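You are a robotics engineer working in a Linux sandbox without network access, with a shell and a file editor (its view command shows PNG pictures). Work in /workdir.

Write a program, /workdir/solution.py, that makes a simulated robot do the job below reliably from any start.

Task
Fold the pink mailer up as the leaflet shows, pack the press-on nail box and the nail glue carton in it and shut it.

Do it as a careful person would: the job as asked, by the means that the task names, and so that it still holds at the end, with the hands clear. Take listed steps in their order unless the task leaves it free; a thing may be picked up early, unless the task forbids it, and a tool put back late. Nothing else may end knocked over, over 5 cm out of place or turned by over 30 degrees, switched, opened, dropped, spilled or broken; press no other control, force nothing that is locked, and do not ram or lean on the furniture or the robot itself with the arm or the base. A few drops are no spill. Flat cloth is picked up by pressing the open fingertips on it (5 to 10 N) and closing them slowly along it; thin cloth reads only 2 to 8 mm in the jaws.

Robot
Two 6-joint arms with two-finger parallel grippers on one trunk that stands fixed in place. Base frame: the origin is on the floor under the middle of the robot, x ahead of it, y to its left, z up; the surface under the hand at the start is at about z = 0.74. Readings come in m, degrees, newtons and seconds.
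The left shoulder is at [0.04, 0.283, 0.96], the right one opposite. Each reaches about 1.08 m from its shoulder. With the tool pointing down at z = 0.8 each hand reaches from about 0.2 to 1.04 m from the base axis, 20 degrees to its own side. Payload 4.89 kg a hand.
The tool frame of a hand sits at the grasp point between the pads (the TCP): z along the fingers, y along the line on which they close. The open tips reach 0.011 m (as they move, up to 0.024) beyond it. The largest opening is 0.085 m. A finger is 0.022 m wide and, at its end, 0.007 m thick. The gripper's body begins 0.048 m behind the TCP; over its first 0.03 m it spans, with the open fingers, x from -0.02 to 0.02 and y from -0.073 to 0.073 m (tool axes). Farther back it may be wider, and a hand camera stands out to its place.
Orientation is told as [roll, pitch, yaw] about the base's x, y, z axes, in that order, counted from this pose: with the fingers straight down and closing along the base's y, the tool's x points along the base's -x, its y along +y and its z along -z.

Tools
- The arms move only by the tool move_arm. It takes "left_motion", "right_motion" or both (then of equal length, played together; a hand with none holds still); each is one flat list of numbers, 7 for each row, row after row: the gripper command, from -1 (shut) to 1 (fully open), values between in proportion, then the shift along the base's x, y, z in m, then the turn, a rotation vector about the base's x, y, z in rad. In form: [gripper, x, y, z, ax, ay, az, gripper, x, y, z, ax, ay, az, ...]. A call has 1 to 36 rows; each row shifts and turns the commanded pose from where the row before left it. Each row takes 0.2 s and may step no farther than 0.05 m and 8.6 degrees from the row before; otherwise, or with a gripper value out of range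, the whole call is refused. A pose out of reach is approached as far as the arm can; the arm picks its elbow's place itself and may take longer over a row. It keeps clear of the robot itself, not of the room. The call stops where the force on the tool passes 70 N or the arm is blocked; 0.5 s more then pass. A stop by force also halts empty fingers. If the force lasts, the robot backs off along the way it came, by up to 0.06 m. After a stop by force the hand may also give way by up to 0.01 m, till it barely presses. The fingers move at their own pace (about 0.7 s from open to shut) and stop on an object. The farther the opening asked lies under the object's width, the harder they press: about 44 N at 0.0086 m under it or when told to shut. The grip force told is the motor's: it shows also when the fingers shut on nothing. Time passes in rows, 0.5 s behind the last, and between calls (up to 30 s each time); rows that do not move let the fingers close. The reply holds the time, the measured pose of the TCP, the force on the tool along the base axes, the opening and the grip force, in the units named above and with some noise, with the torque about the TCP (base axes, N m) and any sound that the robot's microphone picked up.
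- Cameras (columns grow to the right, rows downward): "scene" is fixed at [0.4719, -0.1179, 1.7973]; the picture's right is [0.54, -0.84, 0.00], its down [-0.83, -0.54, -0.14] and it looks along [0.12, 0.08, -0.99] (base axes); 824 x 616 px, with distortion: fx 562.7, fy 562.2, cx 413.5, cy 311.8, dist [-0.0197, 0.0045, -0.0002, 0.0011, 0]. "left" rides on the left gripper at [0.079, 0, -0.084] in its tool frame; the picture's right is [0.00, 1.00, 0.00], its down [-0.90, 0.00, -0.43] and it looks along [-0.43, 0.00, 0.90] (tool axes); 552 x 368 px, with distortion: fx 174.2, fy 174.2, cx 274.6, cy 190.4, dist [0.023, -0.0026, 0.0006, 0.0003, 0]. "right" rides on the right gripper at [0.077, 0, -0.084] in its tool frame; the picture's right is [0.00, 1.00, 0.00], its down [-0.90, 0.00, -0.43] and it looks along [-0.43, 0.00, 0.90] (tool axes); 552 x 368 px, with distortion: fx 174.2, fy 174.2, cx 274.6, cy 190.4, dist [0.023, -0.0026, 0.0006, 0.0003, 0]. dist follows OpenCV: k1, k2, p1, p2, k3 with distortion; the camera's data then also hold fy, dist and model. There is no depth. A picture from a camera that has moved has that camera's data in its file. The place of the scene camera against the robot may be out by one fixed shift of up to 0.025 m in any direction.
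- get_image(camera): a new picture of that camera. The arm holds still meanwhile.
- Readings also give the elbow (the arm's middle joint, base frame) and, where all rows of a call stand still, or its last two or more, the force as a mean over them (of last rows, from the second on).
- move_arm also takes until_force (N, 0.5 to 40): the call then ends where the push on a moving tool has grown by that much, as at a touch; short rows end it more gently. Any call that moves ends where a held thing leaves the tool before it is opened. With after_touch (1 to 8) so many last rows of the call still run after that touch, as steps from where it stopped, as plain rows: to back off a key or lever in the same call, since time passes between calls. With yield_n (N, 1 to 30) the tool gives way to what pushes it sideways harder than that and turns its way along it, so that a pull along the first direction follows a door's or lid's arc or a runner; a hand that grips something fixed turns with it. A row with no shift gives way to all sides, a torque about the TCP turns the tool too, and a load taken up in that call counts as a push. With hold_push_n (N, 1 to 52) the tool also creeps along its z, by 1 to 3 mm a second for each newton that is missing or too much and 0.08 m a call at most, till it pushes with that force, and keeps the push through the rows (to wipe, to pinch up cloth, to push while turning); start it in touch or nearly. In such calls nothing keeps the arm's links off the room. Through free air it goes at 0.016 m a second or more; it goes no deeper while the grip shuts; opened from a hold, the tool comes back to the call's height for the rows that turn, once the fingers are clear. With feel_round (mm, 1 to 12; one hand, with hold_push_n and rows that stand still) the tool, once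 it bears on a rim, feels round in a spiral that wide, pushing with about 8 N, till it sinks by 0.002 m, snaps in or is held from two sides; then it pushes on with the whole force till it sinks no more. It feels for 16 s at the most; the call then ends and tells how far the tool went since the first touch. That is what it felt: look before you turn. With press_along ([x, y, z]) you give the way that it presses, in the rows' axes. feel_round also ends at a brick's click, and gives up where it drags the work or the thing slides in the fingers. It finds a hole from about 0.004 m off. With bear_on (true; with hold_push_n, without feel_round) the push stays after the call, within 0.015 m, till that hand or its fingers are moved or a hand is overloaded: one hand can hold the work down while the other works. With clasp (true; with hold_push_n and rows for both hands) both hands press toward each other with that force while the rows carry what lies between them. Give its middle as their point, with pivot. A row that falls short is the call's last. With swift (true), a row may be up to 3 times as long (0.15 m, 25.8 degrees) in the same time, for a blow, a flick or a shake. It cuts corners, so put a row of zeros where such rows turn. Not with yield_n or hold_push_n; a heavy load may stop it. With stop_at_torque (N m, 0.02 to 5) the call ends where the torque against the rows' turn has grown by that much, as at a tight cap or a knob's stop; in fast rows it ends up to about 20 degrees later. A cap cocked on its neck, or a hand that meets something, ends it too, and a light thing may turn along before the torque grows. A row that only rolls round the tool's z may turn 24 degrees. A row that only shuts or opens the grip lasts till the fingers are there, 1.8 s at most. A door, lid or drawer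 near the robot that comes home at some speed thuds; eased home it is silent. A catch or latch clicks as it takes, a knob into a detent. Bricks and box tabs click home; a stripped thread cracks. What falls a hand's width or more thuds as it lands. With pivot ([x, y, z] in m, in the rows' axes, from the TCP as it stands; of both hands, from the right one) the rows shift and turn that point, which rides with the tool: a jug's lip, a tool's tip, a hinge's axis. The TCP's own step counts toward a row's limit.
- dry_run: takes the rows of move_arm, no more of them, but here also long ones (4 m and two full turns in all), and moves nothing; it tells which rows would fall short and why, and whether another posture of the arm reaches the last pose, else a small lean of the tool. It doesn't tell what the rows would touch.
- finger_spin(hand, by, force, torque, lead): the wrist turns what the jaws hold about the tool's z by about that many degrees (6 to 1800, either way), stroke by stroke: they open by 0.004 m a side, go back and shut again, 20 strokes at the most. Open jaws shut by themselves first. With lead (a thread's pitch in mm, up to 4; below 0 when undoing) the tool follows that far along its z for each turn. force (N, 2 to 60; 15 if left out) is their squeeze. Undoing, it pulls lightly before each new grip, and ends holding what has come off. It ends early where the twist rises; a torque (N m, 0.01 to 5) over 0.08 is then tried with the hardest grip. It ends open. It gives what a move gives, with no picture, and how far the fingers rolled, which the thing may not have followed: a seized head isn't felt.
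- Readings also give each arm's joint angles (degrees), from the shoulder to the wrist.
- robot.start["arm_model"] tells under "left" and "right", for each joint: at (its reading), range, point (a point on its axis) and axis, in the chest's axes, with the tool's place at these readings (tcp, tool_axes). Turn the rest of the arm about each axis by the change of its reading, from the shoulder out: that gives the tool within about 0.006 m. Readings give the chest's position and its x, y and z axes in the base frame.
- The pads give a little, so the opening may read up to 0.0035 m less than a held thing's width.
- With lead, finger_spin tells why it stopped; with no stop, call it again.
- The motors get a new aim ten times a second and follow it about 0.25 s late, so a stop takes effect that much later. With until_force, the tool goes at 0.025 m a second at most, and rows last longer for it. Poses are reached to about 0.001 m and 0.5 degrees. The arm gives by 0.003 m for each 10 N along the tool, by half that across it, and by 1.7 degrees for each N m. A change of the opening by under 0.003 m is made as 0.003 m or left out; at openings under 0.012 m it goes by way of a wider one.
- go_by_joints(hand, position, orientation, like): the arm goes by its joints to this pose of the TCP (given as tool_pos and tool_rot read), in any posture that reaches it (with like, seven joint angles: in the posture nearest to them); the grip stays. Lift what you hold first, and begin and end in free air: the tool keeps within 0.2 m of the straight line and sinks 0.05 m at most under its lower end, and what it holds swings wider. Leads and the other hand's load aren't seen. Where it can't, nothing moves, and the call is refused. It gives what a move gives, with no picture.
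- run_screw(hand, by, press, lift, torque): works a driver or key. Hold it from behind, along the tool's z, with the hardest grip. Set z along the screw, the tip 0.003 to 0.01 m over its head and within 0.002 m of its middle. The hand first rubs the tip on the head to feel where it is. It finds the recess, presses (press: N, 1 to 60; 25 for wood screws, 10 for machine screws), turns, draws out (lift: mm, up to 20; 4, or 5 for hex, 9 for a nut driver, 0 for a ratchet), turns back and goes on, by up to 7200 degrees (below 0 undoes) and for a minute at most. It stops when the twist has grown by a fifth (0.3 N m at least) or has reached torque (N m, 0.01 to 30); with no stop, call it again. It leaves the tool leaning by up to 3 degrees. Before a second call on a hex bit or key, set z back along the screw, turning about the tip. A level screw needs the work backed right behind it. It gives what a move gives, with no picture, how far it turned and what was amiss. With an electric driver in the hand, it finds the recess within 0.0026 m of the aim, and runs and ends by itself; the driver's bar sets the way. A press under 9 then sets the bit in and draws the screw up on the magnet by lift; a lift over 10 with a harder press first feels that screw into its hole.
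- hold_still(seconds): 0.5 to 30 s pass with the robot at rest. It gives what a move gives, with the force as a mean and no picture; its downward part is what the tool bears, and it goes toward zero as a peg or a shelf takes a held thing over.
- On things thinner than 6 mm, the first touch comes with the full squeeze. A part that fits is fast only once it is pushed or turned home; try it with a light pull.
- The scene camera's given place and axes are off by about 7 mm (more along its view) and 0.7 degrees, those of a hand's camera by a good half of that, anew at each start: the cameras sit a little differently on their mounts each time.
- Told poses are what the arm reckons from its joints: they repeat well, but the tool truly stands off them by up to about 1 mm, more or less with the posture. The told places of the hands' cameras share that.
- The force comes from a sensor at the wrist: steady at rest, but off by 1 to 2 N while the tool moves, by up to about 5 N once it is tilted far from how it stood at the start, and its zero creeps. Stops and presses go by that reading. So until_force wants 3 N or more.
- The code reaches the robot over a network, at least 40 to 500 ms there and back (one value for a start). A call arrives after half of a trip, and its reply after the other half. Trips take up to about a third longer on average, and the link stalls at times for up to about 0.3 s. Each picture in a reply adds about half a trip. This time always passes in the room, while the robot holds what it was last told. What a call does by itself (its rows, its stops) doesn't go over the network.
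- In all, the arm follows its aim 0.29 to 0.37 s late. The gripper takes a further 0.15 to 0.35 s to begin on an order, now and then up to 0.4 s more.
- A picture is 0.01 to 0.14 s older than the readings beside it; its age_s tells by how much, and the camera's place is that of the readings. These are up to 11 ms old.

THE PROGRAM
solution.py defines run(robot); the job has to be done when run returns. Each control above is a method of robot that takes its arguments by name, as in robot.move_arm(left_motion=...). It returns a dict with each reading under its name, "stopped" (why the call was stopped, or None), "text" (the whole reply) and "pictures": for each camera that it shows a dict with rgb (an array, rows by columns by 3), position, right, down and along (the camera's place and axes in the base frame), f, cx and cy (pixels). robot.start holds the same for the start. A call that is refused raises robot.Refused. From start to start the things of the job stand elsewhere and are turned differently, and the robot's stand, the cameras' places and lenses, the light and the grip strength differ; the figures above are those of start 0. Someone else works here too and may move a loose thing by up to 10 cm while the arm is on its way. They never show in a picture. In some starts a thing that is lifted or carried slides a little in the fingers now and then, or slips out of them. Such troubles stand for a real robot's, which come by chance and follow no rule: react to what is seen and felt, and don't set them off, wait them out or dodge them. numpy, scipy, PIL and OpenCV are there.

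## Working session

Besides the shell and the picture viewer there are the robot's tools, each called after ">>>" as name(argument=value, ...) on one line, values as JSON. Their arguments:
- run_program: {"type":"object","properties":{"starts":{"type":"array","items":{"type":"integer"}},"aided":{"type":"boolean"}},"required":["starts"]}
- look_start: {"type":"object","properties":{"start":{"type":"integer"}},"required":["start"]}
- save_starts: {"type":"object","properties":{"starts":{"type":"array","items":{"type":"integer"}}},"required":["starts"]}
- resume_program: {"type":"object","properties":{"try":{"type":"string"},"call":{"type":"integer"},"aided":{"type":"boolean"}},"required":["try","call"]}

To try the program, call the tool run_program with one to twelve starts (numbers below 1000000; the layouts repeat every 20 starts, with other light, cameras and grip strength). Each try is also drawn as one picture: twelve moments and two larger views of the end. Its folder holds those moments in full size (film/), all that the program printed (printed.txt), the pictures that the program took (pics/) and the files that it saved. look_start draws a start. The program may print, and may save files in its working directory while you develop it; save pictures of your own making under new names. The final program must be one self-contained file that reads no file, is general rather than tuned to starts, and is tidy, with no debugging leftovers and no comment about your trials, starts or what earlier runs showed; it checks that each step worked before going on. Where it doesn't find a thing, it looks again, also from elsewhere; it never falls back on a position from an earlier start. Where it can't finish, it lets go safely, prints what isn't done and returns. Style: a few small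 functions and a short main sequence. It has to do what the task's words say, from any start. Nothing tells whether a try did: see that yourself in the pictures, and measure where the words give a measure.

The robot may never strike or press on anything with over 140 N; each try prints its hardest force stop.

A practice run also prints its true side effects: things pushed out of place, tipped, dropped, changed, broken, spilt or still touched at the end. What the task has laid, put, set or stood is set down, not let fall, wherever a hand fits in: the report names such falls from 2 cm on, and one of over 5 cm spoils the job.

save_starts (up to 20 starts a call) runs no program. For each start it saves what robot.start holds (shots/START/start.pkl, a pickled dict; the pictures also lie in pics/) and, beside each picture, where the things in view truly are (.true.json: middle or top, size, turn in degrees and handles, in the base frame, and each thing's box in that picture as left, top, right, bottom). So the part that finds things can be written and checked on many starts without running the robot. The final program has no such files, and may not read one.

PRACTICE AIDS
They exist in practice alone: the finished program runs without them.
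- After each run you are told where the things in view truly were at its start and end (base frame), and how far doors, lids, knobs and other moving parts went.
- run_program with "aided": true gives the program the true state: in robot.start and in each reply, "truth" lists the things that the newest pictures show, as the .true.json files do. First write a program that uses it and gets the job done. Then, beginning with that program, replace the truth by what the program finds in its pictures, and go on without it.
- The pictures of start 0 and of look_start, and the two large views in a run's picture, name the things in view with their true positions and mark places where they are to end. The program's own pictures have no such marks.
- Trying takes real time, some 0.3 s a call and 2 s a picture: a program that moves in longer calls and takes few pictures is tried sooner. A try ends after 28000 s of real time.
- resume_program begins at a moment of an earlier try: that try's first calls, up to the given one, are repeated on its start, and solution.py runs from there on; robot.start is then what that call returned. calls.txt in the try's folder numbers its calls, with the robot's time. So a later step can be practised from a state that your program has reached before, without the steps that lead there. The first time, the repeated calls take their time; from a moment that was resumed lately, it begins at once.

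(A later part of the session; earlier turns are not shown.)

```bash
cd /workdir; ls dev; wc -l dev/*.py solution.py
```

```text
core.py
e1.py
e2.py
e3.py
e4.py
e5.py
e6.py
e7.py
from.py
lay.py
lib.py
loc.py
loc0.py
m1.py
m2.py
m3.py
prof.py
sheet.py
sim.py
steps.py
steps2.py
steps_old1.py
steps_old2.py
t1.py
t2.py
t3.py
t4.py
vis.py
   148 dev/core.py
    18 dev/e1.py
    17 dev/e2.py
    24 dev/e3.py
    18 dev/e4.py
    43 dev/e5.py
    40 dev/e6.py
    19 dev/e7.py
     8 dev/from.py
    22 dev/lay.py
    64 dev/lib.py
     4 dev/loc.py
     4 dev/loc0.py
    56 dev/m1.py
    25 dev/m2.py
    59 dev/m3.py
    11 dev/prof.py
    19 dev/sheet.py
   254 dev/sim.py
   279 dev/steps.py
   389 dev/steps2.py
   149 dev/steps_old1.py
   279 dev/steps_old2.py
    15 dev/t1.py
    13 dev/t2.py
    11 dev/t3.py
     9 dev/t4.py
    12 dev/vis.py
   596 solution.py
  2605 total
```

```bash
cd /workdir/dev; cat core.py
```

```text
import re
_print = print
def print(*x, file=None):
    import os
    _print(*x, file=file or (None if os.path.exists('sim.py') else open('trace.txt', 'a')))
import numpy as np, cv2
from scipy.spatial.transform import Rotation as Rot

HANDS = {1: 'left', -1: 'right'}
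DOWN = np.diag([-1., 1., -1.])


def sin(a): return np.sin(np.radians(a))
def cos(a): return np.cos(np.radians(a))
def turn(axes, *angles): return Rot.from_euler(axes, angles if len(axes) > 1 else angles[0], degrees=True).as_matrix()


def pose(u, w, z, out=0, back=0, spin=0, gap=0, x=0, y=0, swing=0):
    """A hand's pose on the mailer, by the middle of its fingertips or a point (x, y) beside it."""
    R = turn('z', -swing) @ turn('zxy', spin, -out, back) @ DOWN
    reach = np.sqrt(57.5**2-(gap/2-5.7)**2)-33.2
    return np.array([u, w, z])-R @ [x, y, reach], R, gap


def in_steps(ways, step):
    """Fills poses into the hands' ways, so that no step is longer than a row may be."""
    filled = {s: way[:1] for s, way in ways.items()}
    for i in range(1, len(next(iter(ways.values())))):
        legs = {s: (way[i][0]-way[i-1][0], Rot.from_matrix(way[i][1] @ way[i-1][1].T)) for s, way in ways.items()}
        n = int(max(max(np.linalg.norm(d)/step, r.magnitude()/0.148) for d, r in legs.values())-1e-6)+1
        for s, (d, r) in legs.items():
            p, R, _ = ways[s][i-1]
            filled[s] += [(p+d*k/n, (r**(k/n)).as_matrix() @ R, ways[s][i][2]) for k in range(1, n+1)]
    return filled


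def rows(way):
    return [float(x) for (p0, R0, _), (p, R, gap) in zip(way, way[1:]) for x in (gap/42.5-1, *(p-p0)/1000, *Rot.from_matrix(R @ R0.T).as_rotvec())]


class Setback(Exception):
    pass


class Arms:
    def __init__(self, robot):
        self.robot, self.reading = robot, robot.start
        self.aim = {s: (*self.measured(s), 85.) for s in HANDS}
        self.origin, self.axes = np.zeros(3), np.eye(3)
        self.level = {s: 0. for s in HANDS}
        self.T = {}; self.said = {}; self.snd = ''; self.clicked = False; self.learn(robot.start)

    def learn(self, rep):
        for t in rep.get('truth', []) or []: self.T[t['name'].replace('pink mailer ', '')] = t

    def get(self, side, name): return np.array(self.reading[f'{HANDS[side]}_{name}'])

    def measured(self, side): return self.get(side, 'tool_pos')*1000, turn('xyz', *self.get(side, 'tool_rot')) @ DOWN

    def force(self, side): return self.axes.T @ self.get(side, 'wrist_force')*[1, side, 1]

    def settle(self, side):
        self.aim[side] = (*self.measured(side), self.aim[side][2])

    def place(self, side, p):
        M = np.diag([1, side, 1])
        return self.origin+self.axes @ M @ p[0]+[0, 0, self.level[side]], self.axes @ M @ p[1] @ M, p[2]

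    def set_frame(self, x, y, yaw):
        self.origin, self.axes = np.array([x, y, 740.]), turn('z', yaw)

    def opening(self, side): return self.get(side, 'opening')*1000

    def held(self, side):
        M = np.diag([1, side, 1]); p, R, gap = self.aim[side]
        return M @ self.axes.T @ (p-self.origin-[0, 0, self.level[side]]), M @ self.axes.T @ R @ M, gap

    def go(self, paths, step=45., **options):
        """Moves each named hand through its list of poses, in which w counts toward that hand's side."""
        ways = {s: [self.place(s, path[min(i, len(path)-1)]) for i in range(max(map(len, paths.values())))] for s, path in paths.items()}
        for _ in range(12):
            ways = {s: way[1:] for s, way in in_steps({s: [self.aim[s]]+way for s, way in ways.items()}, step).items()}
            before, done = dict(self.aim), 36
            self.reading = self.robot.move_arm(**{HANDS[s]+'_motion': rows([self.aim[s]]+way[:done]) for s, way in ways.items()}, **options)
            self.aim.update({s: way[:done][-1] for s, way in ways.items()})
            self.logged(); self.clicked |= 'click' in self.reading['text']
            stop = self.reading['stopped']
            if stop:
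                print('STOP', stop[:70])
                for s in HANDS:
                    self.settle(s)
                if 'left the tool' not in stop:
                    raise Setback(stop)
                done = int(re.search(r'row (\d+)', stop)[1])-1
                count = len(next(iter(ways.values())))
                ways = {s: ways.get(s, [before[s]]*count) for s in HANDS}
            elif 'short' in self.reading['text']:
                print('SHORT', [l[:150] for l in self.reading['text'].split('\n') if 'short' in l])
                for s in ways:
                    if re.search(HANDS[s]+'.*short', self.reading['text']):
                        self.settle(s)
            ways = {s: way[done:] for s, way in ways.items()}
            if not any(ways.values()):
                return True

    # ---- development helpers
    def logged(self):
        import sys
        r = self.reading; self.snd += ''.join(f' {k.upper()}' for k in ('click', 'thud', 'crack') if k in r['text'])
        if type(self.robot).__name__ == 'Sim': return
        f = sys._getframe(2); self.calls = getattr(self, 'calls', 0)+1
        line = f"{self.calls} {f.f_code.co_name}:{f.f_lineno} t{r['time']}"
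        for s in HANDS:
            p, R = self.measured(s); e = self.axes.T @ (p-self.aim[s][0]); ang = np.degrees(Rot.from_matrix(R @ self.aim[s][1].T).magnitude())
            line += f" | F{(self.axes.T @ self.get(s, 'wrist_force')).round().astype(int).tolist()} e{e.round().astype(int).tolist()}/{ang:.0f} o{self.get(s, 'opening')*1000:.1f}".replace(', ', ',')
        extra = [l for l in r['text'].split('\n') if not re.match(r'(time|chest|left_|right_|(left|right) joints allow)', l)]
        if getattr(self, 'trace', 0):
            seen = {}
            for c in ('left', 'right'):
                self.calls += 1
                for t in self.robot.get_image(camera=c).get('truth') or []: seen[t['name'].replace('pink mailer ', '')] = t
            if 'pink mailer' in seen:
                m = seen['pink mailer']; d = self.axes.T @ (np.array(m['centre'])*1000-self.origin); line += f" | {d[0]:.0f},{d[1]:.0f} y{m['yaw']+90:.0f} t{m['tilt']}"
            last = self.__dict__.setdefault('last', {})
            for n, t in seen.items():
                if 'now' in t and abs(t['now']-last.get(n, 0)) > 1: last[n] = t['now']; line += f" {''.join(w[0] for w in n.split()).upper()}{t['now']:.0f}"
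        with open('trace.txt', 'a') as fh: print(line, *extra, file=fh)

    def truth_frame(self):
        m = self.T['pink mailer']; self.origin = np.array([m['centre'][0]*1000, m['centre'][1]*1000, 740.]); self.axes = turn('z', m['yaw']+90)

    def note(self, tag, side): self.report(tag, [HANDS[side]])

    def report(self, tag, cam='all', views=None, **kw):
        if type(self.robot).__name__ == 'Sim': self.robot.shot(tag, **({'views': views} if views else {}), **kw)
        if cam:
            for t in self.T.values(): t['old'] = 1
            for c in cam:
                rep = self.robot.get_image(camera=c); self.learn(rep); self.clicked |= 'click' in rep['text']; self.calls = getattr(self, 'calls', 0)+1
                if rep['pictures']:
                    import pickle
                    self.n = getattr(self, 'n', 0)+1
                    pickle.dump(dict(tag=tag, cam=c, pic=rep['pictures'][c], truth=rep.get('truth'), angle=dict(self.angle), origin=self.origin, axes=self.axes, level=self.level, reading={k: v for k, v in self.reading.items() if k != 'pictures'}), open(f'log{self.n:02d}_{tag}_{c}.pkl', 'wb'))
        m = self.T['pink mailer']; d = self.axes.T @ (np.array(m['centre'])*1000-self.origin)
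        short = lambda n: ''.join(w[0] for w in n.split()).upper()
        snd = self.snd; self.snd = ''
        print(f"{tag} t{self.reading['time']:.0f}", snd, *[f"{self.get(s,'wrist_force').round(0).astype(int).tolist()}o{self.get(s,'opening')*1000:.0f}".replace(' ','') for s in HANDS],
              f"{d[0]:.0f},{d[1]:.0f} y{m['yaw']+90:.0f}{' tilt%d' % m['tilt'] if m['tilt'] else ''}|", *([f"{short(n)}{t['now']:.0f}{'?'*t.get('old', 0)}" for n, t in self.T.items() if abs(t.get('now', 0)-self.said.get(n, 0)) > 2 and not self.said.update({n: t['now']})] if cam else []))
```

```bash
cd /workdir/dev; cat steps2.py
```

```text
VIEW = pose(-40, 110, 235, out=20, back=-15, spin=-45, gap=85)


def beside(point, normal, clear=0, **lean):
    """Pose of the shut fingers when their tip touches the card at this point of its middle plane."""
    half = abs(np.array(normal) @ pose(0, 0, 0, **lean)[1][:, :2]) @ [11, 7]
    return pose(*np.add(point, np.multiply(normal, 1.5+clear+half)), **lean)


def raised(p, height, along=0):
    return p[0]+[0, 0, height]-along*p[1][:, 2], p[1], p[2]


def gripping(p, *gaps):
    return [(*p[:2], gap) for gap in gaps]


def on_floor(u, w, **lean):
    return beside((u, w, 1.5), (0, 0, 1), **lean)


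def pin(a, side, p, force=32):
    """Comes down at this pose and presses with about this force."""
    a.go({side: [raised(p, 12, 15)]+[raised(p, 3)]*3})
    free, depth = a.force(side)[2], 0
    for _ in range(4):
        missing = force-(a.force(side)[2]-free)
        if missing < 4:
            break
        depth += 0.3*missing
        a.go({side: [raised(p, -depth)]*2}, step=3)


def unpin(p):
    return [raised(p, 3), raised(p, 15), raised(p, 25, 15)]


def front_edge(angle, depth, lower=0):
    r = 58.5-depth
    return pose(-54-r*cos(angle)-1.5*sin(angle), 24, max(0, r*sin(angle)-lower), x=-11)


def lift_front(a, side, angles, lower):
    """Presses a fingertip against the front wall's edge and lifts it; tells whether the edge came along."""
    start = front_edge(0, -9)
    a.go({side: [raised(start, 4)]*4})
    free, depth = a.force(side), 0
    a.go({side: [raised(start, z) for z in (2, 0, -1.5, -2.5, -2.5, -2.5, -2.5)]})
    a.level[side] += 0.38*(a.force(side)-free)[2]-2.7
    a.go({side: [start]})
    push = lambda: (free-a.force(side))[0]
    log = []
    while push() < 13 and depth < 18:
        depth += np.clip((15-push())/2, 2, 5)
        a.go({side: [front_edge(0, depth)]*3}, step=6)
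    for angle in angles:
        a.go({side: [front_edge(angle, depth, lower)]*3})
        log.append(round(push()))
        if push() < 3:
            break
    print('lift', round(a.level[side], 1), round(depth), *log)
    a.go({side: [front_edge(angle/2, depth, lower), front_edge(angle/2-3, depth/2, lower), front_edge(angle/2-3, -10, lower)]})
    return angle


def raise_front(a):
    def behind(angle, r=57):
        lean = min(25, angle/4)
        under = 12*np.array([sin(lean), -cos(lean)] if angle < 90-lean else [cos(angle), -sin(angle)])
        u, z = under+[-54-r*cos(angle)-1.5*sin(angle), 1.5+r*sin(angle)-1.5*cos(angle)]
        return pose(u, 24, max(z, 2), back=-lean, x=-11)
    side, hold = -1 if a.axes[1, 0] > 0 else 1, on_floor(3, -24, back=30, gap=85)
    a.go({side: [pose(-130, 90, 120), pose(-130, 50, 50)], -side: [pose(20, 60, 150, back=15, gap=85), raised(hold, 40, 30)]})
    pin(a, -side, hold, 40)
    if a.angle['front'] < 15:
        lift_front(a, side, (2, 4, 7, 11, 14, 17, 20), 0)
        any(lift_front(a, side, (7, 10, 14, 18, 22, 27, 32, 38, 45, 52), 4) > 40 for _ in range(3))
    a.go({side: [pose(-123, 24, 3, x=-11)]+[behind(t) for t in (12, 18, 25, 33, 42, 52, 63, 75, 88, 100, 106, 106)]})
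    a.go({side: [behind(80), behind(55, 60), behind(35, 75), pose(-130, 80, 110)], -side: [a.held(-side)]*2+unpin(hold)[:2]})
    a.go({-side: [raised(hold, 80, 30), pose(10, 90, 170, gap=85)]})
    return {'front': 49}


def on_front(angle, r=25, gap=0, roll=0, pivot=190, lift=0):
    """Pose in which the jaws hold the front wall at this angle; roll tips the mailer about this hand's side."""
    p, R, gap = pose(-54-r*cos(angle), 14, 1.5+r*sin(angle), back=angle-90, spin=-90, gap=gap)
    tip, pivot = turn('x', -roll), np.array([0, pivot, 0])
    return pivot+tip @ (p-pivot)+[0, -300*(1-cos(roll)), lift], tip @ R, gap


def check_front(a, side):
    if not 1.2 < a.opening(side) < 7:
        raise Setback('the front wall is not in the jaws')


def take_front(a, side, angle):
    a.go({side: [on_front(angle, r, 46) for r in (115, 68, 25, 25)]+[on_front(angle, gap=g) for g in (28, 10, 0, 0, 0, 0, 0)]})
    check_front(a, side)


def leave_front(a, side, angle):
    a.go({side: [on_front(angle)]+[on_front(angle, gap=30)]*4+[on_front(angle, 100, 30)]})


def carry(a, side, x, yaw):
    """Takes the mailer by its front wall and slides it to this distance, midway between the two goods."""
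    angle = max(58, a.angle['front'])
    take_front(a, side, angle)
    a.go({side: [on_front(angle, lift=2)]})
    a.set_frame(x, a.home[1], yaw)
    a.go({side: [on_front(angle, lift=2), on_front(angle)]}, step=20)
    check_front(a, side)
    return angle


def centre(a):
    side = 1 if a.origin[1] < 0 else -1
    leave_front(a, side, carry(a, side, a.home[0], 0)-6)
    return {}


def raise_back(a):
    def hook(angle, r=196, w=76, depth=22, out=58, back=0, swing=0):
        return raised(beside((54+r*cos(angle), w, 1.5+r*sin(angle)), (sin(angle), 0, -cos(angle)), out=out, back=back, spin=90, swing=swing), 0, -depth)
    def low(away, z=12):
        return pose(247+away/4, 54+away, z, out=58, spin=90, swing=15)
    side = 1 if a.origin[1] > 0 else -1
    a.go({side: [pose(60, 220, 190, out=20, gap=40)]})
    carry(a, -side, a.home[2], 25*side)
    a.go({-side: [on_front(58, roll=7, lift=4), on_front(58, roll=14, lift=8)], side: [pose(170, 220, 120, out=30, spin=45), low(60, 60)]})
    check_front(a, -side)
    a.go({side: [low(40), low(0), low(0)]}, step=25)
    a.note('tip', side)
    a.go({-side: [on_front(51+r/2, roll=r, lift=2) for r in (10, 6, 3, 0)]})
    leave_front(a, -side, 51)
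    a.angle.update(back=7, lid=5)
    look(a, 'hooked', [-side])
    hold = on_floor(-22, 14, back=-40, gap=85)
    a.go({-side: [pose(-75, 14, 105, back=-32, gap=85), raised(hold, 12, 60)]})
    pin(a, -side, hold)
    a.go({side: [hook(t, swing=max(0, 25-t)) for t in (12, 16, 21, 27, 34, 42)]
                + [hook(50, 198, out=54), hook(58, 201, 76, 22, 47, 2), hook(67, 206, 75, 21, 38, 5), hook(76, 212, 69, 19, 28, 8), hook(85, 215, 58, 18, 18, 11), hook(94, 216, 50, 16, 10, 14)]
                + [hook(t, 201, 48, 0, 10, 14) for t in (104, 112, 120, 127, 134, 134, 134)]})
    a.go({side: [hook(t, 203, 48, 0, 10, 14) for t in (122, 108, 96, 85, 75, 65)]+[hook(55, 215, 48, 0, 10, 14), pose(160, 170, 240, spin=45)]})
    a.go({-side: unpin(hold)+[raised(hold, 12, 70)], side: [pose(40, 190, 230, out=20)]})
    return {'back': 60, 'lid': 1}


def bend_front(a):
    def at(angle, r=45):
        return beside((-54-r*cos(angle), 25, 1.5+r*sin(angle)), (-sin(angle), 0, -cos(angle)), back=-36)
    side, hold = 1 if a.origin[1] < 0 else -1, on_floor(28, 25, back=5, gap=85)
    a.go({side: [pose(-140, 170, 130, back=-20)], -side: [pose(-20, 30, 130, back=-15, gap=85), pose(-10, 20, 80, back=-10, gap=85), raised(hold, 40)]})
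    pin(a, -side, hold)
    a.go({side: [pose(-135, 25, 40, back=-36)]+[at(t) for t in (35, 47, 60, 75, 90, 105, 120, 130, 133, 133, 133)]})
    a.go({side: [at(110, 47), at(80, 50), at(50, 55), pose(-125, 100, 70, back=-20), pose(-100, 170, 150, out=15)]}, step=30)
    a.go({-side: unpin(hold)+[pose(-10, 20, 100, gap=85)]})
    return {'front': 67}


def fold_ears(a, side):
    def at(angle, clear=0):
        inward = np.array([-end*sin(wall), 0, cos(wall)])
        hinge = np.array([end*(54+13*cos(wall)), 90, 1.5+13*sin(wall)])
        return beside(hinge+35*(sin(angle)*inward+[0, cos(angle), 0]), -cos(angle)*inward+[0, sin(angle), 0], clear, out=45, back=-14*min(angle/90, 1)*(end > 0))
    a.go({side: [pose(-70, 190, 140, out=35)]})
    take_front(a, -side, 70)
    a.go({-side: [on_front(80)]})
    for end, name, wall in ((-1, 'front ear', 80), (1, 'back ear', a.angle['back'])):
        if a.angle[name, side] < 60:
            u = end*(84+22*cos(wall))
            a.go({side: [pose(u, 175, 60, out=45), pose(u, 127, 15, out=45)]+[at(t) for t in (*range(0, 166, 20), 166, 166, 140, 115)]+[at(90, 8), pose(0, 160, 70, out=45)]}, step=30)
    leave_front(a, -side, 70)
    a.go({side: [pose(-30, 190, 150, out=35)]})
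    return {('front ear', side): 81, ('back ear', side): 79, 'back': min(a.angle['back'], 53)}


def inner_wall(outer, fold, along):
    """Point on the inner wall's face, and the face's normal, as (w, z)."""
    way = lambda angle: np.array([cos(angle), sin(angle)])
    return [93.2, 1.5]+59.2*way(outer)+6.7*way(outer+fold/2)+along*way(outer+fold)+1.5*way(outer+fold-90), way(outer+fold-90)


def under_side(outer, fold=0, clear=0):
    """Pose in which the shut fingers push the side flap."""
    point, normal = inner_wall(outer, fold, min(44, 38+fold/5))
    return beside((-4, *point), (0, *normal), clear-1.5+max(0, 40-outer-fold)/3, out=np.interp(fold, (30, 100), (50, 20)))


def round_side(fold, outer=90, extra=1):
    """Pose in which the jaws stand round the outer and the inner wall."""
    inside, outside = inner_wall(outer, fold, 50-fold/15)[0], np.array([93.2+20.5*cos(outer)+1.5*sin(outer), 1.5+20.5*sin(outer)])
    (w, z), (dw, dz) = (inside+outside)/2, outside-inside
    return pose(0, w, z, out=np.degrees(np.arctan2(-dz, dw)), gap=np.hypot(dw, dz)+extra)


def on_ears(wall, dz):
    """Pose in which the two fingers press on the two ears and so bring front and back wall to this angle."""
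    u, z = 54+45.3*cos(wall)-41*sin(wall), 3+45.3*sin(wall)+41*cos(wall)
    return pose(0, 94, z+dz, spin=-90, gap=min(85, 2*u-7+(90-wall)/8))


def get_under_side(a, side, wall, pivot):
    """Tips the mailer by its front wall, so that the other hand can get under the side flap."""
    a.go({-side: [on_front(wall, roll=3400/(pivot+210), pivot=pivot, lift=12)], side: [pose(-4, 250, 60, out=50)]})
    check_front(a, -side)
    a.go({side: [pose(-4, w, 10, out=50) for w in (236, 200, 200)]}, step=25)
    a.go({-side: [on_front(wall, roll=5, pivot=pivot, lift=5), on_front(wall, lift=1), on_front(wall)]})
    if a.force(-side)[2] > 9:
        a.go({-side: gripping(on_front(wall), 14, 14, 14, 14, 0, 0, 0, 0, 0)})
    check_front(a, -side)


def lock_side(a, side):
    """Squeezes the inner wall upright and drags it down till its tabs click."""
    def at(out=0, gap=0, z=22):
        wide = a.opening(side)
        return gripping(pose(0, 94.7-wide/2, z, out=out, gap=wide), gap)
    a.go({side: at()*4})
    for _ in range(5):
        for out, gap in ((13, 0), (0, 0), (-8, 0), (0, 13)):
            if a.opening(side) < 11.5:
                break
            a.go({side: at(out, gap)*3})
        if a.opening(side) < 11.5:
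            a.go({side: at(gap=8)*6})
            a.go({side: at(gap=8, z=6)*3}, step=4)
            if a.clicked:
                break
            a.go({side: at()*3+at(-8)*3+at(13)*3})
    print('lock', _, a.clicked)
    a.go({side: at(gap=30, z=14)*4+at(gap=30, z=100)})


def roll_side(a, side):
    first, flat = not locked(a, -side), a.angle['outer', side] < 25
    outer, fold = a.angle['outer', side], max(0, a.angle['top', side]+a.angle['inner', side])
    wall = 80 if first else 89
    a.go({side: [pose(-20, 240, 150, out=40)]})
    if flat or not first:
        take_front(a, -side, max(70, a.angle['front']))
    if flat:
        get_under_side(a, side, wall, 190 if first else 95)
        outer, fold = 18, 0
    elif fold < 75:
        a.go({side: [under_side(outer, fold, 30), under_side(outer, fold, 6)]}, step=20)
    if flat and first:
        a.go({side: [under_side(t) for t in (18, 26, 36, 48, 60, 72, 84, 90, 90, 70, 50, 33)]})
        leave_front(a, -side, 70)
        a.angle['outer', side] = outer = 36
        look(a, 'flap', [-side])
    if first:
        a.go({-side: [on_ears(57, 70), on_ears(57, 8)]+[on_ears(t, -2) for t in range(57, 82, 3)]})
    if fold < 75:
        a.go({side: [under_side(t, fold) for t in np.linspace(outer, 90, 7)]}, step=20)
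    if first:
        a.go({-side: [on_ears(t, dz) for t, dz in ((84, -2), (87, -2), (90, -2), (90, -5), (90, -7), (90, -7))]})
    a.clicked = False
    if fold < 75:
        def lead(outer, fold, clear=0):
            point, normal = inner_wall(outer, fold, 44)
            return pose(0, *point+clear*normal, out=46, gap=74, y=-37)
        a.go({side: [under_side(90, f) for f in (*np.linspace(fold, 112, 9), 112)]}, step=20)
        a.go({side: [under_side(85, 90), under_side(70, 70), under_side(55, 58), under_side(42, 45, 15)]+[lead(42, 45, 35)]*4}, step=25)
        a.go({side: [lead(*p) for p in ((46, 55), (55, 61), (65, 68), (75, 76), (83, 83))]+[round_side(90, extra=2)]*2}, step=15)
        fold = 90
    else:
        a.go({side: [raised(round_side(fold, outer, 20), 0, d) for d in (70, 30, 0)]+[round_side(fold, t, 2) for t in np.linspace(outer, 90, 7)]}, step=20)
    a.go({side: [round_side(f) for f in (*np.linspace(fold, 150, 9), 150)]+[pose(0, 84.5, 22, gap=21)]*2})
    lock_side(a, side)
    if first:
        a.go({-side: [raised(on_ears(90, 0), z) for z in (3, 15, 60)]})
    else:
        leave_front(a, -side, 89)
    return {('outer', side): 90, ('top', side): 85, ('inner', side): 95, ('front ear', side): 90, ('back ear', side): 90, 'front': 89, 'back': 88}


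def locked(a, side):
    return a.angle['outer', side] > 78 and a.angle['top', side]+a.angle['inner', side] > 160


def lid_angle(a):
    return a.angle['lid']+a.angle['back']-90


def on_lid(lid, r, w, front=0):
    """Point r from the lid's hinge and this far before its middle plane; the lid's angle counts from upright."""
    return np.array([55-r*sin(lid)-front*cos(lid), w, 60.5+r*cos(lid)-front*sin(lid)])


def lean_lid(a):
    def at(lid, clear=0):
        return beside(on_lid(lid, 88, 55), (-cos(lid), 0, -sin(lid)), clear, out=8)
    take_front(a, 1, 89)
    a.go({-1: [pose(-15, 90, 170, out=8), at(0, 22)]+[at(t) for t in (-10, -20, -30, -40, -40, -20)]+[at(-5, 10), pose(-15, 110, 180, out=8)]}, step=25)
    leave_front(a, 1, 89)
    return {'lid': -11}


def pack(a, side):
    name, width, to, spin, out, drop = GOODS[side]
    u, w, turned = find_good(a, side)
    def at(z, gap):
        return gripping(pose(u, w, z, spin=turned, gap=width), gap)
    def inside(z, gap, shift=0):
        return gripping(pose(to[0]-shift, to[1], 12+drop+z, spin=spin, out=out, gap=width), gap)
    a.go({side: at(100, 80)+at(40, 80)+at(9, 80)*2+at(9, width-4)*6})
    print('grip', a.opening(side))
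    a.go({side: at(30, width-4)+at(110, width-4)+[pose(-15, 190, 115, spin=spin, gap=width-4)]+inside(85, width-4, 8)+inside(50, width-4)})
    a.go({side: inside(20, width-4)+inside(0, width-4)*2}, step=8)
    a.go({side: inside(0, width+7)*4+inside(30, width+7)+inside(110, width+7, 15)}, step=25)
    a.packed[side] = True
    return {}


GOODS = {-1: ('nail glue carton', 40, (2, 50), 0, -12, 4), 1: ('press-on nail box', 54, (-2, 24), -90, 0, 12)}


def fold_wing(a, side):
    lid = lid_angle(a)
    def grip(gap, r=91):
        return pose(*on_lid(lid, r, -25), back=-lid, spin=-90, gap=gap)
    def at(angle, s=36, clear=0):
        front = np.array([-cos(lid), 0, -sin(lid)])
        return beside(on_lid(lid, 60, 82+s*cos(angle), s*sin(angle)), -cos(angle)*front+[0, sin(angle), 0], clear, out=62, back=-lid, swing=np.interp(angle, (0, 120), (6, -16)))
    ready = pose(40, 215, 150, out=50)
    a.go({-side: [pose(20, 90, 260, spin=-70, gap=50), grip(50, 185)], side: [pose(-10, 200, 200, out=35), ready]})
    a.go({-side: [grip(50, 120)]+[grip(g) for g in (40, 20, 0, 0, 0, 0, 0)], side: [ready]*2+[raised(at(0, clear=12), 0, 40)]*6})
    a.go({side: [at(0, clear=12)]+[at(t) for t in range(0, 180, 15)]+[at(177, 38, -3)]*3}, step=25)
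    a.go({side: [at(160), at(135), at(110), at(90, clear=10), pose(0, 190, 160, out=40)]}, step=30)
    a.go({-side: [grip(30)]*4+[grip(30, 185), pose(20, 90, 260, spin=-70, gap=30)]})
    return {('wing', side): 92}


def fold_tuck(a, side):
    def at(lid, tuck, gap=0):
        return pose(*on_lid(lid, 104.6+16*cos(tuck), 20, 16*sin(tuck)), out=28, back=-lid-tuck, spin=-90, gap=gap)
    lid, tuck = lid_angle(a), a.angle['tuck']
    a.go({side: [pose(20, 130, 260, out=25, spin=-70, gap=60), raised(at(lid, tuck, 60), 0, 70)]+[at(lid, tuck, g) for g in (60, 40, 20, 0, 0, 0, 0, 0)]})
    a.go({side: [at(min(lid, 70-t), t) for t in (*np.linspace(tuck, 110, 14), 110)]})
    a.go({side: [at(-40+60*k, 110-61*k) for k in (*np.linspace(0, 1, 13), 1)]})
    a.go({side: [at(10, 54)]+[at(3, 57, g) for g in (0, 26, 26, 26, 26)]+[raised(at(3, 57, 26), 0, 60)]})


def close_lid(a, side):
    def corner(lid, tuck):
        rear = on_lid(lid, 80, -40, -1.5)
        front = on_lid(lid, 104.6+31*cos(tuck)+1.5*sin(tuck), -40, 31*sin(tuck)-1.5*cos(tuck))
        du, _, dz = rear-front
        return pose(*(rear+front)/2, back=-np.degrees(np.arctan2(dz, du)), spin=-90, gap=np.hypot(du, dz))
    def top(lid, gap, lean=0, r=80):
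        return pose(*on_lid(lid, r, -40, -1.5), back=lean, spin=-90, gap=gap, y=gap/2)
    lid = min(lid_angle(a), 24)
    a.go({side: [pose(-10, 20, 255, spin=-90, back=15, gap=85), raised(top(lid-5, 85, 30), 0, 45), top(lid-5, 85, 30)]})
    a.go({side: [top(24, g, 30) for g in (85, 70, 58)]+[corner(*t) for t in ((24, 60), (24, 63), (30, 71), (36, 80), (42, 89), (48, 98), (53, 106), (57, 110), (61, 110))]}, step=12)
    a.note('enter', side)
    a.go({side: [corner(65, 109), corner(69, 106), corner(69, 106)]+[top(71, 48, -8)]+[top(t, 48) for t in (74, 82, 88, 88)]}, step=12)
    a.note('down', side)
    a.go({side: [top(88, g, r=82) for g in (58, 68, 78, 85, 85, 85)]+[top(t, 85, r=82) for t in (90, 92, 94, 96, 96)]}, step=12)
    a.go({side: [top(88, 85), raised(top(88, 85), 70), pose(-40, 90, 190, gap=85, spin=-60)]})


def shut(a):
    side = -1 if a.origin[1] < 0 else 1
    hold = beside((-1, 88.7, 61.2), (0, 0, 1), out=78, spin=90, gap=85)
    away = pose(-10, 200, 170, out=35, spin=45, gap=85)
    a.go({-side: [away, raised(hold, 25, 40)]})
    pin(a, -side, hold, 25)
    if a.angle['tuck'] < 40:
        fold_tuck(a, side)
        a.angle.update(tuck=57, lid=3)
        look(a, 'tuck', [side])
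    close_lid(a, side)
    a.go({-side: unpin(hold)+[raised(hold, 25, 40), away]})
    return {'lid': 91, 'tuck': 88}


def next_step(a):
    """The first step in the leaflet's order that the mailer still lacks."""
    angle, near = a.angle, 1 if a.origin[1] > 0 else -1
    off = max(np.linalg.norm(a.origin[:2]-a.home[:2])/35, abs(a.axes[1, 0])/0.15)
    steps = [(angle['front'] < 38, raise_front), (angle['back'] < 42, raise_back), (off > 1, centre), (angle['front'] < 59, bend_front)]
    steps += [(min(angle['front ear', s], angle['back ear', s]) < 60, fold_ears, s) for s in (-near, near)]
    steps += [(not locked(a, s), roll_side, s) for s in (near, -near)]
    steps += [(lid_angle(a) > -7 and not any(a.packed.values()), lean_lid)]+[(not a.packed[s], pack, s) for s in (-1, 1)]
    steps += [(angle['wing', s] < 80, fold_wing, s) for s in HANDS]+[(lid_angle(a) < 84, shut)]
    return next((tuple(step[1:]) for step in steps if step[0]), None)
```

```bash
cd /workdir/dev; cat m3.py; cat vis.py
```

```text
NAMES = {'front wall': 'front', 'back wall': 'back', 'lid': 'lid', 'tuck flap': 'tuck'}
for s_, h_ in HANDS.items():
    NAMES.update({f'{h_} {n}': (k, s_) for n, k in (('front ear', 'front ear'), ('back ear', 'back ear'), ('outer wall', 'outer'), ('wall top', 'top'), ('inner wall', 'inner'), ('lid wing', 'wing'))})


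def from_truth(a):
    m = a.T['pink mailer']
    if not m.get('old'): a.set_frame(m['centre'][0]*1000, m['centre'][1]*1000, m['yaw']+90)
    for n, k in NAMES.items():
        if n in a.T and not a.T[n].get('old'): a.angle[k] = a.T[n]['now']


def look(a, tag, sides=HANDS, view=VIEW):
    axes, a.axes = a.axes, np.eye(3)
    a.go({s: [view] for s in sides})
    a.axes = axes
    a.report(tag, [HANDS[s] for s in sides]); from_truth(a)


def find_good(a, side):
    for _ in range(2):
        t = a.T[GOODS[side][0]]
        u, v, _z = a.axes.T @ (np.array(t['centre'])*1000-a.origin)
        if not _:
            a.go({side: [pose(u+30, side*v, 130, gap=85)]}); a.report('good', [HANDS[side]])
    return u, side*v, (side*(t['yaw']-np.degrees(np.arctan2(a.axes[1, 0], a.axes[0, 0])))+90) % 180-90


def back_off(a):
    for s in HANDS:
        a.settle(s)
    ways = {s: gripping(a.held(s), *[min(85, a.opening(s)+20)]*4) for s in HANDS}
    a.go({s: way+[raised(way[0], 10, 50), raised(way[0], 90, 60)] for s, way in ways.items()})


def work(a):
    tries = {}
    while (step := next_step(a)) and tries.get(step, 0) < 2:
        tries[step] = tries.get(step, 0)+1
        if type(a.robot).__name__ == 'Sim': a.robot.save(f'/tmp/{step[0].__name__}.pkl'); open('/tmp/home.txt', 'w').write(repr((a.home.tolist(), a.packed)))
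        try:
            a.trace = step[0] is roll_side and 0
            a.angle.update(step[0](a, *step[1:]))
        except Setback as e:
            print('setback', e); back_off(a)
        look(a, step[0].__name__)


def run(robot):
    a = Arms(robot); a.angle = {k: 0. for k in NAMES.values()}; a.packed = {1: False, -1: False}
    a.set_frame(500, 0, 0)
    look(a, 'survey', view=pose(40, 190, 270, gap=85))
    look(a, 'calib', view=pose(20, 130, 200, out=15, spin=-135, gap=85))
    look(a, 'flat')
    x, y = a.origin[0], sum(a.T[g[0]]['centre'][1] for g in GOODS.values())*500
    a.home = np.array([np.clip(490, x-65, x+70), y, max(x-30, min(x-10, 400))])
    work(a)
import numpy as np, cv2
def project(pic, P):
    q = (np.asarray(P, float)-pic['position']) @ np.array([pic['right'], pic['down'], pic['along']]).T
    z = np.maximum(q[..., 2], 1e-3); x, y = q[..., 0]/z, q[..., 1]/z
    k1, k2, p1, p2, k3 = pic['dist']; r2 = np.minimum(x*x+y*y, 5.)
    k = 1+r2*(k1+r2*(k2+r2*k3))
    return np.stack([pic['f']*(x*k+2*p1*x*y+p2*(r2+2*x*x))+pic['cx'], pic['fy']*(y*k+p1*(r2+2*y*y)+2*p2*x*y)+pic['cy']], -1)
def rect(pic, c, yaw, us, vs, z):
    U, V = np.meshgrid(us, vs, indexing='ij')
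    P = np.stack([c[0]+U*np.cos(yaw)-V*np.sin(yaw), c[1]+U*np.sin(yaw)+V*np.cos(yaw), np.full(U.shape, z)], -1)
    m = project(pic, P).astype(np.float32)
    return cv2.remap(pic['rgb'], m[..., 0], m[..., 1], cv2.INTER_CUBIC)
```

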